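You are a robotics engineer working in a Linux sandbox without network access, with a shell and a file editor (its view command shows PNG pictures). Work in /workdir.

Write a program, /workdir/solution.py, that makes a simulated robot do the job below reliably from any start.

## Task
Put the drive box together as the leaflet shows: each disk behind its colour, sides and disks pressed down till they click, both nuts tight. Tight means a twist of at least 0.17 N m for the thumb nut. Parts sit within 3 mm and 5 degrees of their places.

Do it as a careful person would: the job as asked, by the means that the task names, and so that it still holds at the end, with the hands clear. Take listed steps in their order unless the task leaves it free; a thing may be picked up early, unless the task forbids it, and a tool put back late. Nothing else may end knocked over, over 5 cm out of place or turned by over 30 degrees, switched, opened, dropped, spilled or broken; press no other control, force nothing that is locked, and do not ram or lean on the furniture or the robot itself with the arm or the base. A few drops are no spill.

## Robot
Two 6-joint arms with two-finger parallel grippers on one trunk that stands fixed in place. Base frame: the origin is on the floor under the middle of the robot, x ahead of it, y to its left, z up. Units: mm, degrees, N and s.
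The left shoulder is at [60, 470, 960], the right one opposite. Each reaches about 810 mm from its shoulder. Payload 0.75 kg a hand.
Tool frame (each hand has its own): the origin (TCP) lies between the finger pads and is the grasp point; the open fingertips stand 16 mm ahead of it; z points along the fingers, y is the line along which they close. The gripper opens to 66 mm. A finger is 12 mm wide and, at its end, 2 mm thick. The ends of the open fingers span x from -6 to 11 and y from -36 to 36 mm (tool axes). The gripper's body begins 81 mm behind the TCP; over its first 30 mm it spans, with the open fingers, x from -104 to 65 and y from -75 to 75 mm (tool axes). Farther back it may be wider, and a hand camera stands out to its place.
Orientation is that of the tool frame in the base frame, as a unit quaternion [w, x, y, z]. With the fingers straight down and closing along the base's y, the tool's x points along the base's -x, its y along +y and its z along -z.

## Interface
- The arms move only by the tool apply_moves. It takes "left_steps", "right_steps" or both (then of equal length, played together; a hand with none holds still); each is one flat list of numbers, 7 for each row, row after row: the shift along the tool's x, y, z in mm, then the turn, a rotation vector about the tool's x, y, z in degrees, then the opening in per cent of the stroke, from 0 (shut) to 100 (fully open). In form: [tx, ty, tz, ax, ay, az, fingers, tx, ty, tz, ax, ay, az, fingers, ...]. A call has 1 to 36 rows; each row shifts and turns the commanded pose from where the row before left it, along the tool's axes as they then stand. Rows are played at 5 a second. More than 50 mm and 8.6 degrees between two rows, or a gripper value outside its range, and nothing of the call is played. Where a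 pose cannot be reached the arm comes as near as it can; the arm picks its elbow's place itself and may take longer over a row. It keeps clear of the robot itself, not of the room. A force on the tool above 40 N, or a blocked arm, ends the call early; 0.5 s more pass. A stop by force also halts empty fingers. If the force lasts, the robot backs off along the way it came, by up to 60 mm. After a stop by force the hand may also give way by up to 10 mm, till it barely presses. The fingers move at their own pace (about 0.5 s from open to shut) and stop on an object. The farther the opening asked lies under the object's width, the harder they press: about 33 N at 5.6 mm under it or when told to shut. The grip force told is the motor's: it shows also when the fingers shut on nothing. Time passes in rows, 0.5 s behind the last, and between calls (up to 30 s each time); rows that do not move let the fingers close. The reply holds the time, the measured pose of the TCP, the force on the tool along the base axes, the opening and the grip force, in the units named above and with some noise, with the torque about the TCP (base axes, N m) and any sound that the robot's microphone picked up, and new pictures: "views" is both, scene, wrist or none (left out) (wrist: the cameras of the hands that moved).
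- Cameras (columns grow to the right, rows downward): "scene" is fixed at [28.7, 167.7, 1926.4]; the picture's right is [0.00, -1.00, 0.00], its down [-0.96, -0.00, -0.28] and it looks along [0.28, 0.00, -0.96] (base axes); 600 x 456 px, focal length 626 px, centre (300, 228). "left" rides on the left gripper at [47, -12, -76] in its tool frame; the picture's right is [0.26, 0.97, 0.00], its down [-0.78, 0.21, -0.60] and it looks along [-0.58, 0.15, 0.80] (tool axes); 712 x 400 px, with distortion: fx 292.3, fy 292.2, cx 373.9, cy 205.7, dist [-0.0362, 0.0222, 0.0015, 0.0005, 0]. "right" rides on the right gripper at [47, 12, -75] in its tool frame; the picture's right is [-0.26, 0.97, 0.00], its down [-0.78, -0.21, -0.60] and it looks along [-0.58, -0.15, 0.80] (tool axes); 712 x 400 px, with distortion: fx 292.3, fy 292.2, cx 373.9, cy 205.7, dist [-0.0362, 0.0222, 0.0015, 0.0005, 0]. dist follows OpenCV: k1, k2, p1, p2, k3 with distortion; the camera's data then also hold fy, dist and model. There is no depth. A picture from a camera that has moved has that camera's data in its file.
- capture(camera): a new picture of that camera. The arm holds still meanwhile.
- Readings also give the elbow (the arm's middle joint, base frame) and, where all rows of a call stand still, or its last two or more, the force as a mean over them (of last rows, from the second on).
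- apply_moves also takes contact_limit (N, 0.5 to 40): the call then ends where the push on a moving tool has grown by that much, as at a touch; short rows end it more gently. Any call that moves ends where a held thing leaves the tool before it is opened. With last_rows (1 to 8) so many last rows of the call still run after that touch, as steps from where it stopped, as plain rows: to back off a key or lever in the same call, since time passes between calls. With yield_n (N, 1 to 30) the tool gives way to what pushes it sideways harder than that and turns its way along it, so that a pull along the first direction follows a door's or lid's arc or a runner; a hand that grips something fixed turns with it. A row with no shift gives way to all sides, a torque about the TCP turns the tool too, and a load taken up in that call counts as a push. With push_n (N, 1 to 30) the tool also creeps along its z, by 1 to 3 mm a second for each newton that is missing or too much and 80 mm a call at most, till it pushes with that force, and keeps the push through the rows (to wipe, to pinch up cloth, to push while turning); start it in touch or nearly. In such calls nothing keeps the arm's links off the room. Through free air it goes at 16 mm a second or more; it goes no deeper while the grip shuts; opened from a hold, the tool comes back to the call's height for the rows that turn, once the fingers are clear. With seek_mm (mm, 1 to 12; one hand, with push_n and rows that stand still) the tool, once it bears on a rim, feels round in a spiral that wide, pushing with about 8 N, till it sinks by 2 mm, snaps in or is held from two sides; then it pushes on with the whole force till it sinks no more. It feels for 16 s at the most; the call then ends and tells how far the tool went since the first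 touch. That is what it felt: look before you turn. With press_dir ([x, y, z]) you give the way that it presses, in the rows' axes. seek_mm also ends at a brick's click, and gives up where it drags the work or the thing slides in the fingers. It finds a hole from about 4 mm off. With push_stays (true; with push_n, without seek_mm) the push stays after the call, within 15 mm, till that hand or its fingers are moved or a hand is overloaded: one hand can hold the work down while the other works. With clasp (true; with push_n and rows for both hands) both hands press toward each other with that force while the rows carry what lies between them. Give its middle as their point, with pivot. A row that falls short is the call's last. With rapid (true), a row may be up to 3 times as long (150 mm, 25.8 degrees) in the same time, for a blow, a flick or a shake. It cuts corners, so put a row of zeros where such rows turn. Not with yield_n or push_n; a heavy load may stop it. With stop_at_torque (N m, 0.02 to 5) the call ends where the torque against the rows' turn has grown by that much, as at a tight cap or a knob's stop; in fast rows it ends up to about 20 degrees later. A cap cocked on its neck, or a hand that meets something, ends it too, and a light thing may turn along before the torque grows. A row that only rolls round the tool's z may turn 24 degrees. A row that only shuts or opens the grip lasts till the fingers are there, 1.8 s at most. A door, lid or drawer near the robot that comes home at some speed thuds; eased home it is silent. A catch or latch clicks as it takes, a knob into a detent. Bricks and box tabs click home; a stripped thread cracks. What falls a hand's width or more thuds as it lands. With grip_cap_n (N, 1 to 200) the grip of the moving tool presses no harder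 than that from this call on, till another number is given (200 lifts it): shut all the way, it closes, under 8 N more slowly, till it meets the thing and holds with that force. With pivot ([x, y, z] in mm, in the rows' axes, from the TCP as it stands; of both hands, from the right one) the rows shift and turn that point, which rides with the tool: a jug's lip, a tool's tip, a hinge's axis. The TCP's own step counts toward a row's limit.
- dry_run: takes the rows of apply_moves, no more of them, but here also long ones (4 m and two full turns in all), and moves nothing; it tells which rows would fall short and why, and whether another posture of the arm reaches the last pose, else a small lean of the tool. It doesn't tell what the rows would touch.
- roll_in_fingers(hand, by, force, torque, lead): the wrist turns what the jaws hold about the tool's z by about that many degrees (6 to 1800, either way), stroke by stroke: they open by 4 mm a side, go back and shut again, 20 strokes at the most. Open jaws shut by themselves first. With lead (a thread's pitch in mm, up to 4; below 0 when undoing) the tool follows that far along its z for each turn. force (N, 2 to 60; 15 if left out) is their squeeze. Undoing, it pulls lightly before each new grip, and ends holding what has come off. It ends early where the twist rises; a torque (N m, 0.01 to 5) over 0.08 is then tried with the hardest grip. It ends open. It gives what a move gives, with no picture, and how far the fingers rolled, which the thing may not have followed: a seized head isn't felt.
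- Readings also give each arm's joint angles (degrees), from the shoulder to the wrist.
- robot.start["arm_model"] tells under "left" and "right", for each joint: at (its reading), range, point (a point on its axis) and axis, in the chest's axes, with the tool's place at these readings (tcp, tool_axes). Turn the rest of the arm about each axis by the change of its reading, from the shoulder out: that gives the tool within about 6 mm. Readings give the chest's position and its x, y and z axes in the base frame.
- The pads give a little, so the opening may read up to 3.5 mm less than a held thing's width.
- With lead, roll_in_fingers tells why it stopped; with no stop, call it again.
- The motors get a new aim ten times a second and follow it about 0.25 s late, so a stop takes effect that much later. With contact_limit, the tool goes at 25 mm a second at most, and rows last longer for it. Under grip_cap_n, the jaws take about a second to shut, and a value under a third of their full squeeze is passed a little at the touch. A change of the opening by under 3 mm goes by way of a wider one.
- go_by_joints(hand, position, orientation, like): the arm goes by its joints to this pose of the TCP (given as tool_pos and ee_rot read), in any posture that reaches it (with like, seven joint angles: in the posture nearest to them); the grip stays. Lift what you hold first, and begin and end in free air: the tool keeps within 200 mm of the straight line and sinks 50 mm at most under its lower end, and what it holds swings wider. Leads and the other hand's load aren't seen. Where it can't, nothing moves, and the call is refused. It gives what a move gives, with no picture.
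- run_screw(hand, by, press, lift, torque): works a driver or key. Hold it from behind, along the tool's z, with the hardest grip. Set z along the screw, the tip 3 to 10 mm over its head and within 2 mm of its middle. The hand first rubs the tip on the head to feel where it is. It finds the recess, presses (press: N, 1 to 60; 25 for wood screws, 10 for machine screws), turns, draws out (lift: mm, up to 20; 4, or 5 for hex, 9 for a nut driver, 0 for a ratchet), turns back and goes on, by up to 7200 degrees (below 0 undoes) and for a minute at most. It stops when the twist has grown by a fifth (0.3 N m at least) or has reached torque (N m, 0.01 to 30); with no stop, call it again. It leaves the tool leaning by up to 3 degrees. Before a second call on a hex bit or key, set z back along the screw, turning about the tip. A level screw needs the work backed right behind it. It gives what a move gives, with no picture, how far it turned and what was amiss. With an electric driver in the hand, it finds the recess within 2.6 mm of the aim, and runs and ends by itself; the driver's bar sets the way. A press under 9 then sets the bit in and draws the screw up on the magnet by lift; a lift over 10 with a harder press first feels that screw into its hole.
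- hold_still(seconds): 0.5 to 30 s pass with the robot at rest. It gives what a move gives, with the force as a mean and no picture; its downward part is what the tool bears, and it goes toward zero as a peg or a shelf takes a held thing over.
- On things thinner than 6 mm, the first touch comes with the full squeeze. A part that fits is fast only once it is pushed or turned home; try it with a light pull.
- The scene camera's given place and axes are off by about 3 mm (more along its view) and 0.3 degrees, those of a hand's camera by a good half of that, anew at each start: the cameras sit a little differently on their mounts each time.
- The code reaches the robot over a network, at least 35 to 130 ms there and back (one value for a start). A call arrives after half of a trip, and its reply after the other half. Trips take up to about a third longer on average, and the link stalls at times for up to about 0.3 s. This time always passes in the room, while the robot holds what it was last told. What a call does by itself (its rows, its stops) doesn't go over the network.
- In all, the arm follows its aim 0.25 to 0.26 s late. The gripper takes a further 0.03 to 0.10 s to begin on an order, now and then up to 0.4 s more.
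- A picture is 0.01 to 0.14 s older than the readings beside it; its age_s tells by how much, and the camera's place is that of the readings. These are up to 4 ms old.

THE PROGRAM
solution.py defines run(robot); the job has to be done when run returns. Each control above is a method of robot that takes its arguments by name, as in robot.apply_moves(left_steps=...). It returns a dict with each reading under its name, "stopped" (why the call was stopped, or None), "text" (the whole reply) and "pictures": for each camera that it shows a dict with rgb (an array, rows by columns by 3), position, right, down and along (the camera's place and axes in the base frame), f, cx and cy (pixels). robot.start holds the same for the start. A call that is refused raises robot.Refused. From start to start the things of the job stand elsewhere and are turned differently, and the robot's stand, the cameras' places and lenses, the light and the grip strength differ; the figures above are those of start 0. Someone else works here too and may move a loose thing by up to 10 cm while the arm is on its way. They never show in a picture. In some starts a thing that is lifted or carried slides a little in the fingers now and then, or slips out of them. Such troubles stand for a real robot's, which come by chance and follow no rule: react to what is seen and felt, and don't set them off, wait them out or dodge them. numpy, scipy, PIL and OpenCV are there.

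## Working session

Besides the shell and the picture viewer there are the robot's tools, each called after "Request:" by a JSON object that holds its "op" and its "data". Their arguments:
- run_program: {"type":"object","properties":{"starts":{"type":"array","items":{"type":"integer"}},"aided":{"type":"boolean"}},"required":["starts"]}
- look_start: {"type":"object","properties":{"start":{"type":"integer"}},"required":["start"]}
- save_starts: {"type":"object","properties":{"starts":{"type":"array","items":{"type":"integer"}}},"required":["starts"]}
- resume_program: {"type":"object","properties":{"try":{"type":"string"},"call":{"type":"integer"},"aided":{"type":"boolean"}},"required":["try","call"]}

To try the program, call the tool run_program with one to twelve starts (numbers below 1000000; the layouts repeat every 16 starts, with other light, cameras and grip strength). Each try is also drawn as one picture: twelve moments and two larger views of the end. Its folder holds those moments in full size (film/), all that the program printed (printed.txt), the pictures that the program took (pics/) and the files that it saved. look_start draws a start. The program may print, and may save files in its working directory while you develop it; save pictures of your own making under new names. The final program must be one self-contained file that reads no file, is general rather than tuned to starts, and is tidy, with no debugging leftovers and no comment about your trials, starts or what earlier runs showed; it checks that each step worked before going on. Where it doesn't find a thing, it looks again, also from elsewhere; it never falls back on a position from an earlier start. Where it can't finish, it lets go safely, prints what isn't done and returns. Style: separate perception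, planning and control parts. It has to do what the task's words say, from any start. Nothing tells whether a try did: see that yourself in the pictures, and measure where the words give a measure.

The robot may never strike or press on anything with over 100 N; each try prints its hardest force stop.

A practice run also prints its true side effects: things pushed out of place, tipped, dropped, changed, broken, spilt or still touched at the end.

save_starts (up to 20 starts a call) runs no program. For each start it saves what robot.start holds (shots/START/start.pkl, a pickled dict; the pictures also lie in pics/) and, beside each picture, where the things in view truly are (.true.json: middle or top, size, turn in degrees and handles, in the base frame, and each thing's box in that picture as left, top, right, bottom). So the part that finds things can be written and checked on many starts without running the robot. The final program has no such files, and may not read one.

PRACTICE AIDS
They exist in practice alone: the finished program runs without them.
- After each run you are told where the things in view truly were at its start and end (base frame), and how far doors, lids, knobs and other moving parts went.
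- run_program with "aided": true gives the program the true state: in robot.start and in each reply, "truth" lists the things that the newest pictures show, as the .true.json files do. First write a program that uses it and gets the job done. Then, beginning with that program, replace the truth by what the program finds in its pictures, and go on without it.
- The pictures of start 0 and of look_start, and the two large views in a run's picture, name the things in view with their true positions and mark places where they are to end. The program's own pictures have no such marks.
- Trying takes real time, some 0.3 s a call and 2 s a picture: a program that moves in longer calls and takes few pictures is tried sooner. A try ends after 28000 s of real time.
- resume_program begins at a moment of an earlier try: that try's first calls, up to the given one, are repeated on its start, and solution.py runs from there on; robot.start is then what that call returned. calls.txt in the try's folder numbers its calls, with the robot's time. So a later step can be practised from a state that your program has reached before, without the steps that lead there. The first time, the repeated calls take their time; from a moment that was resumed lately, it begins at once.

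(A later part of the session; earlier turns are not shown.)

```bash
cd /workdir; grep -v see runs/014_start0/trace.txt | cut -c1-150
```

```text
[444]  mv r tip [-80.5 -7.1 169.0] w 65.9 F [-3 -11 2] Mz -0.08
[446] measure left nut r 445 0.51 12 step [0.8 0.0 4.8 0.0 0.9 0.0] off [-1.2 0.7 40.8 -0.9 0.5 133.1] ([1.3 -1.8 -11.3] 1)
[446] measure left nut l 446 0.16 56 step [0.0 0.0 0.0 0.0 0.0 0.0] off [-1.2 0.7 40.8 -0.9 0.5 133.1] ([1.3 -1.8 -11.3] 1)
[447]  mv l [1.5 -0.2 20.8 -0.7 0.0 133.0] w 21.1 F [-2 0 13] Mz 0.01
[449] measure left nut r 448 0.0 361 step [0.0 0.0 0.0 0.0 0.0 0.0] off [1.5 -0.4 20.8 -0.7 0.0 133.0] ([0.6 -1.7 -11.4] 1)
[449] measure left nut l 449 0.82 66 step [-1.9 0.0 -10.9 -0.0 -1.6 -0.0] off [2.9 -1.8 10.0 1.1 -0.8 133.0] ([-1.0 -0.1 -0.5] 1)
[450]  mv l [0.6 -0.0 12.0 -0.2 -0.3 133.3] w 21.1 F [8 -4 0] Mz 0.01
[451]  mv l [0.5 0.1 12.0 -0.2 -0.3 133.3] w 21.1 F [4 -1 1] Mz -0.07
[452]  mv l [0.3 0.1 11.9 -0.2 -0.3 133.3] w 21.1 F [3 -1 0] Mz 0.0
[453]  mv l [-0.2 0.1 7.3 0.1 0.3 133.2] w 21.1 F [-2 0 2] Mz 0.01
[454]  mv l [0.1 -0.1 7.3 -0.1 -0.3 132.8] w 21.1 F [-2 1 0] Mz 0.01
[455]  mv l [-0.1 -0.1 5.1 -0.2 0.0 132.9] w 21.1 F [-2 0 5] Mz -0.04
[456]  mv l [0.1 -0.1 5.0 -0.3 0.0 133.2] w 21.1 F [-10 4 8] Mz -0.01
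[457] NOTE [([420.0 325.0 892.0] 111.0 0)]
[457] CHECKPOINT nut on 849.2 [421.67 224.89 752.15   0.05]
[458]  mv l [-0.1 -0.0 4.6 0.0 0.1 33.3] w 21.1 F [-8 3 4] Mz 0.06
[459]  mv l [0.2 -0.2 4.4 0.2 -0.0 -66.7] w 21.1 F [5 -2 1] Mz 0.08
[460]  mv l [-0.0 -0.1 4.3 0.3 -0.2 -166.5] w 21.1 F [7 -3 2] Mz 0.05
[461] NOTE [([421.0 325.0 891.0] 171.0 0)]
[462]  mv l [-0.1 -0.1 4.4 -0.4 0.1 -167.1] w 21.1 F [-6 2 -2] Mz 0.01
[463]  mv l [-0.3 -0.1 4.5 -0.4 0.1 -166.9] w 21.1 F [9 -3 -6] Mz -0.09
[464]  mv l [-1.0 -0.2 4.5 -0.7 0.0 -166.9] w 21.1 F [6 -2 -12] Mz -0.01
[465]  mv l [-3.0 0.3 4.7 -1.2 0.8 -166.8] w 21.1 F [1 -1 -15] Mz 0.03
[466]  mv l [-2.6 0.4 4.4 -0.6 0.4 -166.7] w 21.1 F [5 -2 1] Mz 0.01
[467]  mv l [-0.9 -0.2 4.5 0.2 -0.1 -166.9] w 32.4 F [6 -2 -1] Mz -0.05
[468] NOTE [([418.0 325.0 891.0] 171.0 0)]
```

```bash
cd /workdir; wc -l src/*.py dev/*.py; cat src/a_geometry.py src/b_kit.py
```

```text
   144 src/a_geometry.py
   212 src/b_kit.py
   246 src/c_vision.py
   306 src/d_world.py
   285 src/e_plan.py
   159 src/f_arm.py
   220 src/g_skills.py
     2 dev/all.py
    42 dev/ba.py
    37 dev/dbg.py
    18 dev/e1.py
    40 dev/e2.py
    27 dev/e3.py
    32 dev/e4.py
    13 dev/e5.py
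    23 dev/e6.py
    10 dev/e7.py
    19 dev/e8.py
    22 dev/e9.py
     5 dev/ed.py
    45 dev/exlib.py
    41 dev/kin.py
    27 dev/mock.py
    44 dev/pmodel.py
    73 dev/rec.py
    13 dev/sum.py
    17 dev/tune.py
    15 dev/v.py
    10 dev/vf.py
    22 dev/vl.py
  2169 total
import itertools

import cv2
import numpy as np
from scipy.spatial import ConvexHull
from scipy.spatial.transform import Rotation


# =====================================================================================================
# Geometry: poses are 4 x 4 matrices, lengths are in mm and angles in degrees
# =====================================================================================================

def rot(x=0.0, y=0.0, z=0.0):
    """Rotation matrix of a rotation vector."""
    return cv2.Rodrigues(np.radians([float(x), float(y), float(z)]))[0]


def rotvec(matrix):
    return np.degrees(Rotation.from_matrix(matrix[:3, :3]).as_rotvec())


def pose(place=(0, 0, 0), axes=None):
    out = np.eye(4)
    out[:3, 3] = place
    if axes is not None:
        out[:3, :3] = axes
    return out


def shift(x=0.0, y=0.0, z=0.0):
    return pose((x, y, z))


def turn(x=0.0, y=0.0, z=0.0):
    return pose(axes=rot(x, y, z))


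def inv(frame):
    return pose(-frame[:3, :3].T @ frame[:3, 3], frame[:3, :3].T)


def apply(frame, points):
    return np.asarray(points, float) @ frame[:3, :3].T + frame[:3, 3]


def from_step(step):
    """Pose of a step: three shifts and a rotation vector."""
    return pose(step[:3], rot(*step[3:6]))


def to_step(frame):
    return np.r_[frame[:3, 3], rotvec(frame)]


def between(start, end, share):
    return start @ from_step(share * to_step(inv(start) @ end))


def gap(start, end):
    """Distance and angle between two poses."""
    step = to_step(inv(start) @ end)
    return np.linalg.norm(step[:3]), np.linalg.norm(step[3:])


def step_map(frame):
    """Matrix that turns a small step of `frame` (in its own axes) into the same step of its parent."""
    axes, (x, y, z) = frame[:3, :3], frame[:3, 3]
    lever = np.radians([[0, -z, y], [z, 0, -x], [-y, x, 0]])
    return np.block([[axes, lever @ axes], [np.zeros((3, 3)), axes]])


def spread(mm, degrees):
    """Covariance of a pose from its standard deviations."""
    return np.diag(np.r_[np.broadcast_to(mm, 3), np.broadcast_to(degrees, 3)].astype(float) ** 2)


def heading(frame):
    return np.degrees(np.arctan2(frame[1, 0], frame[0, 0]))


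def wrap(angle, period=360.0):
    return (angle + period / 2) % period - period / 2


class Solid:
    """A convex solid with its face planes and the edges that a camera can see."""

    def __init__(self, corners, paint, traced=True):
        self.corners = np.asarray(corners, float)
        self.paint = paint
        hull = ConvexHull(self.corners)
        _, first = np.unique(hull.equations.round(4) + 0.0, axis=0, return_index=True)
        self.planes = hull.equations[first]
        self.edges = []
        on_face = np.abs(self.corners @ self.planes[:, :3].T + self.planes[:, 3]) < 1e-4
        for a, b in itertools.combinations(range(len(self.corners)) if traced else (), 2):
            faces = np.flatnonzero(on_face[a] & on_face[b])
            if len(faces) >= 2:
                self.edges.append((self.corners[a], self.corners[b], *self.planes[faces[[0, -1]], :3]))


def block(xs, ys, zs, paint, traced=True):
    """A box; a single number stands for a half width about zero."""
    spans = [(-span, span) if np.isscalar(span) else span for span in (xs, ys, zs)]
    return Solid(list(itertools.product(*spans)), paint, traced)


def prism(outline, half_y, paint):
    return Solid([(x, y, z) for y in (-half_y, half_y) for x, z in outline], paint)


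def around(middle, half):
    return middle - half, middle + half


def drum(x, y, radius, zs, paint, sides=12, traced=True):
    angles = np.arange(sides) * 2 * np.pi / sides
    return Solid([(x + radius * np.cos(a), y + radius * np.sin(a), z) for z in zs for a in angles], paint, traced)


class Shape:
    """A rigid thing made of solids, with points strewn along its edges."""
    PITCH = 1.5

    def __init__(self, solids):
        self.solids = solids
        self.corners = np.vstack([solid.corners for solid in solids])
        edges = np.array([edge for solid in solids for edge in solid.edges]).reshape(-1, 4, 3)
        runs = edges[:, 1] - edges[:, 0]
        lengths = np.linalg.norm(runs, axis=1)
        counts = np.ceil(lengths / self.PITCH).astype(int)
        self.edge = edge = np.repeat(np.arange(len(edges)), counts)
        share = (np.arange(len(edge)) - (np.cumsum(counts) - counts)[edge] + 0.5) / counts[edge]
        self.points = edges[edge, 0] + runs[edge] * share[:, None]
        self.runs = runs[edge] / counts[edge, None]
        self.faces = edges[edge, 2:]
        self.rounded = np.einsum('ij,ij->i', self.faces[:, 0], self.faces[:, 1]) > 0.8
        self.sparse = np.vstack([self.corners, self.points[np.unique(self.points // 6, axis=0, return_index=True)[1]]])
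        self.low, self.high = self.corners.min(0), self.corners.max(0)

    def distance(self, points):
        """How near the nearest of these points comes to the shape, up to 60 mm; below zero inside it."""
        points = points[((points > self.low - 60) & (points < self.high + 60)).all(1)]
        return min((points @ solid.planes[:, :3].T + solid.planes[:, 3]).max(1).min(initial=60) for solid in self.solids)


# =====================================================================================================
# The kit. The board frame has its origin on the job board, under the middle of the box's base
# =====================================================================================================

PAINT = {  # colours of faces that look up, and of the others
    'table': ((200, 200, 190), (200, 200, 190)), 'board': ((70, 110, 155), (90, 70, 50)),
    'base': ((90, 92, 98), (30, 40, 52)), 'black': ((22, 22, 24), (12, 12, 13)),
    'steel': ((200, 200, 200), (80, 100, 115)), 'holder': ((170, 170, 165), (100, 102, 102)),
    'circuit': ((55, 105, 65), (25, 55, 35)), 'cream': ((225, 220, 185), (110, 110, 85)),
    'grey': ((130, 135, 145), (72, 78, 88)), 'white': ((220, 220, 215), (130, 130, 125)),
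    'aluminium': ((170, 175, 178), (120, 130, 138)), 'red': ((200, 70, 70), (130, 30, 30)),
    'yellow': ((240, 210, 60), (170, 140, 20)), 'green': ((70, 165, 85), (30, 105, 45)),
    'blue': ((65, 110, 210), (25, 60, 135)), 'purple': ((140, 100, 190), (60, 35, 100)),
    'teal': ((70, 180, 175), (20, 110, 110)), 'fan': ((55, 55, 58), (22, 22, 23)),
    'mesh': ((45, 45, 45), (40, 40, 42)), 'lid': ((80, 82, 88), (35, 37, 40)),
    'handle': ((35, 35, 37), (18, 18, 19)), 'nut': ((190, 190, 188), np.full(3, np.nan)),
    'finger': ((20, 20, 20), (20, 20, 20)), 'shiny': (np.full(3, np.nan), np.full(3, np.nan))}

TABLE_Z = -12.0
USUAL_BOARD_HEIGHT = 752.0
BOARD_XS, BOARD_HALF_Y = (-173.8, 143.8), 339.0
BASE_TOP, RAIL_TOP, RAIL_X = 14.0, 22.0, 37.1
POST_Y, POST_TOP, STUD_TOP = 100.0, 124.5, 137.5
PANEL_HEIGHT, DISK_HEIGHT, CARD_HEIGHT, LID_THICKNESS = 110.0, 106.0, 100.0, 3.0
PANEL_TOP = BASE_TOP + PANEL_HEIGHT
NUT_RADIUS, NUT_COLLAR, NUT_HEIGHT = 12.0, 5.0, 16.0
CARD_RACK = 16
BAYS = {'red': 54.0, 'yellow': 28.0, 'green': 2.0, 'blue': -24.0}
DISK_RACKS = {'yellow': -160.0, 'blue': -202.0, 'red': -244.0, 'green': -286.0}
RIBS = ((90, 81.5), (74.5, 59.3), (48.7, 33.3), (22.7, 7.3), (-3.3, -18.7), (-29.3, -46.5), (-49.5, -68), (-84, -90))


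def trough(x, y, outer, inner, zs, paint):
    """Four walls round a slot; `outer` and `inner` are half widths along x and y."""
    if outer[0] > outer[1]:
        return [wall for s in (-1, 1) for wall in (
            block(around(x, outer[0]), (y + s * inner[1], y + s * outer[1]), zs, paint),
            block((x + s * inner[0], x + s * outer[0]), around(y, inner[1]), zs, paint))]
    return [wall for s in (-1, 1) for wall in (
        block((x + s * inner[0], x + s * outer[0]), around(y, outer[1]), zs, paint),
        block(around(x, inner[0]), (y + s * inner[1], y + s * outer[1]), zs, paint))]


def board_shape():
    solids = [block(1000, 1500, (-40, TABLE_Z), 'table', traced=False),
              block(BOARD_XS, BOARD_HALF_Y, (TABLE_Z, 0), 'board'),
              block(51.15, 111.4, (0, BASE_TOP), 'base')]
    for s in (-1, 1):
        solids += trough(s * RAIL_X, 0, (4.9, 93.4), (1.8, 91.4), (BASE_TOP, 21.8), 'black')
        solids += [drum(0, s * POST_Y, 4, (BASE_TOP, POST_TOP), 'steel'),
                   drum(0, s * POST_Y, 2.4, (POST_TOP, 136.5), 'steel')]
    racks = [(80, y, 7.85, 21.75) for y in DISK_RACKS.values()]
    racks += [(-40, y, half, CARD_RACK) for y, half in ((-166, 4.1), (-226, 6.1), (-286, 10.6))]
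    for x, y, half, height in racks:
        solids += trough(x, y, (38.1, half), (35.6, half - 2.5), (0, height), 'holder')
    solids += [block(around(-5, 93.6), ys, (0, 31.9), 'holder') for ys in ((146.3, 160), (195.4, 208.9))]
    return Shape(solids)


def backplane_shape():
    solids = [block(28, 58, (0, 2), 'circuit'), block((-7, 19), (-55, -45), (2, 7.8), 'cream')]
    for y in BAYS.values():
        solids += trough(-4, y - 8, (22.9, 4), (21.3, 2.2), (2, 8.3), 'black')
    return Shape(solids)


def panel_shape(inward, paint, swatches=()):
    section = ((-1.5, 0), (1.5, 0), (1.5, 106.5), (-0.1, PANEL_HEIGHT - 0.2), (-1.5, PANEL_HEIGHT - 0.2))
    solids = [prism([(inward * x, z) for x, z in section], 90, paint)]
    for left, right in RIBS:
        profile = ((left, 10), (right, 10), (left, 106.5), (right, 106.5), (left - 1.66, 110), (right + 1.66, 110))
        solids.append(Solid([(inward * x, y, z) for x in (1.4, 5.65) for y, z in profile], paint))
    solids += [block((-1.6, 0), around(BAYS[colour], 8), (84, 100), colour) for colour in swatches]
    return Shape(solids)


def disk_shape(colour):
    return Shape([block(35, 4.8, (6, 92.1), 'aluminium'), block(35, 4.85, (92.1, DISK_HEIGHT), colour)])


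def controller_shape():
    plugs = [block((s * 7.7, s * 24), (-9.1, -1), (87.3, CARD_HEIGHT), 'shiny') for s in (-1, 1)]
    return Shape([block(35, 1, (0, CARD_HEIGHT), 'purple'), *plugs])


def filter_shape():
    return Shape([block(34.85, 3.1, (0, CARD_HEIGHT), 'teal'), block(28, 3.15, (7.5, 92.3), 'mesh')])


def fan_shape():
    return Shape([block(34.85, 7.5, (0, CARD_HEIGHT), 'fan')])


def lid_shape():
    holes = [drum(0, y, 3, (1, LID_THICKNESS + 0.05), 'shiny') for y in (-POST_Y, POST_Y)]
    return Shape([block(41.8, 110, (0, LID_THICKNESS), 'lid'), block(7.5, 39, (LID_THICKNESS, 20.4), 'handle'), *holes])


def nut_shape():
    return Shape([drum(0, 0, NUT_RADIUS, (NUT_COLLAR, NUT_HEIGHT), 'nut', sides=24),
                  drum(0, 0, 4.7, (0, NUT_COLLAR), 'shiny'), drum(0, 0, 2.8, (6, NUT_HEIGHT + 0.05), 'black', sides=16)])


def kit_list():
    """The parts in the leaflet's order: name, shape, pose in the rack (None if it lies about loose), pose in the box,
    the lift that frees it from where it lies, and the height over its seat at which it first meets the box."""
    upright = turn(z=90)
    parts = [('backplane', backplane_shape(), shift(-120, 0, 8.3), shift(0, 8, BASE_TOP), 45, 5),
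             ('rear panel', panel_shape(-1, 'grey'), shift(-5, 155.05) @ upright, shift(RAIL_X, 0, BASE_TOP), 50, 8),
             ('front panel', panel_shape(1, 'white', BAYS), shift(-5, 199.95) @ upright, shift(-RAIL_X, 0, BASE_TOP), 50, 8)]
    parts += [(colour + ' disk', disk_shape(colour), shift(80, DISK_RACKS[colour]), shift(0, y, BASE_TOP + 2.8), 50, 101)
              for colour, y in BAYS.items()]
    parts += [('controller', controller_shape(), shift(-40, -165.7) @ turn(x=3), shift(0, -48, RAIL_TOP), 50, 102),
              ('filter', filter_shape(), shift(-40, -226), shift(0, 78, RAIL_TOP), 50, 102),
              ('fan', fan_shape(), shift(-40, -286), shift(0, -76, RAIL_TOP), 50, 102),
              ('lid', lid_shape(), None, shift(0, 0, POST_TOP), 60, 13)]
    return parts + [(name, nut_shape(), None, shift(0, y, POST_TOP + LID_THICKNESS), 50, 10)
                    for name, y in (('left nut', POST_Y), ('right nut', -POST_Y))]


# =====================================================================================================
# The robot: kinematics of an arm and the shape of a hand
# =====================================================================================================

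SIDES = ('left', 'right')
OTHER = {'left': 'right', 'right': 'left'}
SHOULDER = {'left': np.array([60, 470, 960.0]), 'right': np.array([60, -470, 960.0])}
JOINT_SIGNS = {'left': np.array([-1, 1, 1, -1, 1, -1]), 'right': np.ones(6)}
CAMERA_MOUNT = {'left': from_step([47.4, -12.2, -76.45, -31.2, -23.97, 72.41]),
                'right': from_step([47.4, 12.2, -76.45, -25.7, -33.33, 100.8])}
UPPER_ARM, FOREARM, HAND_LENGTH = np.array([59.55, 0, 300]), 300.0, 199.7
FLANGE = rot(y=90)
STROKE = 66.0


def aimed(place, yaw=0.0, pitch=0.0, roll=0.0):
    """Tool pose with the fingers down, then swung ahead by `pitch` and turned left by `yaw`."""
    return pose(place, rot(z=yaw) @ rot(y=180 - pitch) @ rot(z=roll))


def arm_chain(joints):
    """A point on each joint's axis, the axes, and the tool's pose, all as seen from the shoulder."""
    upper = rot(z=joints[0]) @ rot(y=joints[1])
    fore = upper @ rot(y=joints[2] - 90) @ rot(x=joints[3])
    hand = fore @ rot(y=joints[4]) @ rot(x=joints[5]) @ FLANGE
    elbow = upper @ UPPER_ARM
    wrist = elbow + FOREARM * fore[:, 0]
    points = np.array([np.zeros(3), np.zeros(3), elbow, wrist, wrist, wrist])
    axes = np.array([(0, 0, 1), upper[:, 1], upper[:, 1], fore[:, 0], fore[:, 1], hand[:, 2]])
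    return points, axes, pose(wrist + HAND_LENGTH * hand[:, 2], hand)


def arm_joints(tool):
    """Joint angles for a tool pose that is given from the shoulder. Beyond its reach the arm is straight."""
    wrist = tool[:3, 3] - HAND_LENGTH * tool[:3, 2]
    far, upper = np.linalg.norm(wrist), np.linalg.norm(UPPER_ARM)
    at_shoulder, at_wrist = np.degrees(np.arccos(np.clip(
        [(upper ** 2 + far ** 2 - FOREARM ** 2) / (2 * upper * far),
         (FOREARM ** 2 + far ** 2 - upper ** 2) / (2 * FOREARM * far)], -1, 1)))
    waist, rise = np.degrees([np.arctan2(wrist[1], wrist[0]), np.arcsin(wrist[2] / far)])
    shoulder = 90 - rise - at_shoulder - np.degrees(np.arctan2(UPPER_ARM[0], UPPER_ARM[2]))
    elbow = 90 - rise + at_wrist - shoulder
    rest = (rot(z=waist) @ rot(y=shoulder + elbow - 90)).T @ tool[:3, :3] @ FLANGE.T
    hand = np.arctan2(rest[1, 0], -rest[2, 0]), np.arccos(np.clip(rest[0, 0], -1, 1)), np.arctan2(*rest[0, 1:])
    return np.r_[waist, shoulder, elbow, np.degrees(hand)]


def arm_levers(joints, point=(0, 0, 0)):
    """Shift (mm) and turn (degrees) of a point in the tool's frame for a degree of each joint, along the base axes."""
    points, axes, tool = arm_chain(joints)
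    return np.vstack([np.radians(np.cross(axes, apply(tool, point) - points)).T, axes.T])


def gravity_torques(joints):
    points, axes, tool = arm_chain(joints)
    centres = np.array([0.65 * points[2], points[2] + 180 * axes[3], apply(tool, (-12, 0, 90 - HAND_LENGTH))])
    weights = np.outer([0.8, 0.7, 0.8], (0, 0, -9.81e-3))
    first_link = (0, 0, 1, 2, 2, 2)
    return np.array([np.cross(centres[k:] - point, weights[k:]).sum(0) @ axis
                     for point, axis, k in zip(points, axes, first_link)])


def finger_shape(outward):
    """A finger, with the inner face of its tip at y = 0."""
    tip = [(x, y, 16) for x in (-1.5, 8.3) for y in (-0.16, 2.0)]
    waist = [(15.7, 17.5, -20), (15.0, 3.3, -20), (-14.2, 3.35, -20), (-9.0, 17.5, -20)]
    root = [(28.5, 5.5, -48), (28.5, 28, -48), (20.5, 5.5, -62), (20.5, 35, -62), (-28, 6, -56), (-28, 30, -56),
            (-24, 6, -76), (-24, 38, -76)]
    mirror = np.array([1, outward, 1])
    return Shape([Solid(np.array(tip + waist) * mirror, 'finger'),
                  Solid(np.array(waist + root) * mirror, 'finger', traced=False)])


FINGERS = {outward: finger_shape(outward) for outward in (-1, 1)}
HAND = Shape([block((-27, 23), 75, (-103, -77), 'finger'), block((-33, 30), 32, (-222, -100), 'finger'),
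              prism(((22, -85), (22, -92), (53, -95), (66, -83), (54, -70), (44, -70)), 26, 'finger'),
              prism(((-30, -114), (-30, -134), (-73, -138), (-113, -119), (-103, -96)), 23, 'finger')])
FOREARM_SHAPE = Shape([block((0, FOREARM), 32, 28, 'finger')])


def fingers_at(width):
    """Both fingers as (shape, pose in the tool's frame)."""
    return [(shape, shift(y=outward * width / 2)) for outward, shape in FINGERS.items()]


def arm_bodies(joints, width):
    """Forearm, hand and fingers as (shape, pose from the shoulder)."""
    points, axes, tool = arm_chain(joints)
    forearm = pose(points[2], np.c_[axes[3], axes[4], np.cross(axes[3], axes[4])])
    return [(FOREARM_SHAPE, forearm), (HAND, tool)] + [(shape, tool @ place) for shape, place in fingers_at(width)]
```

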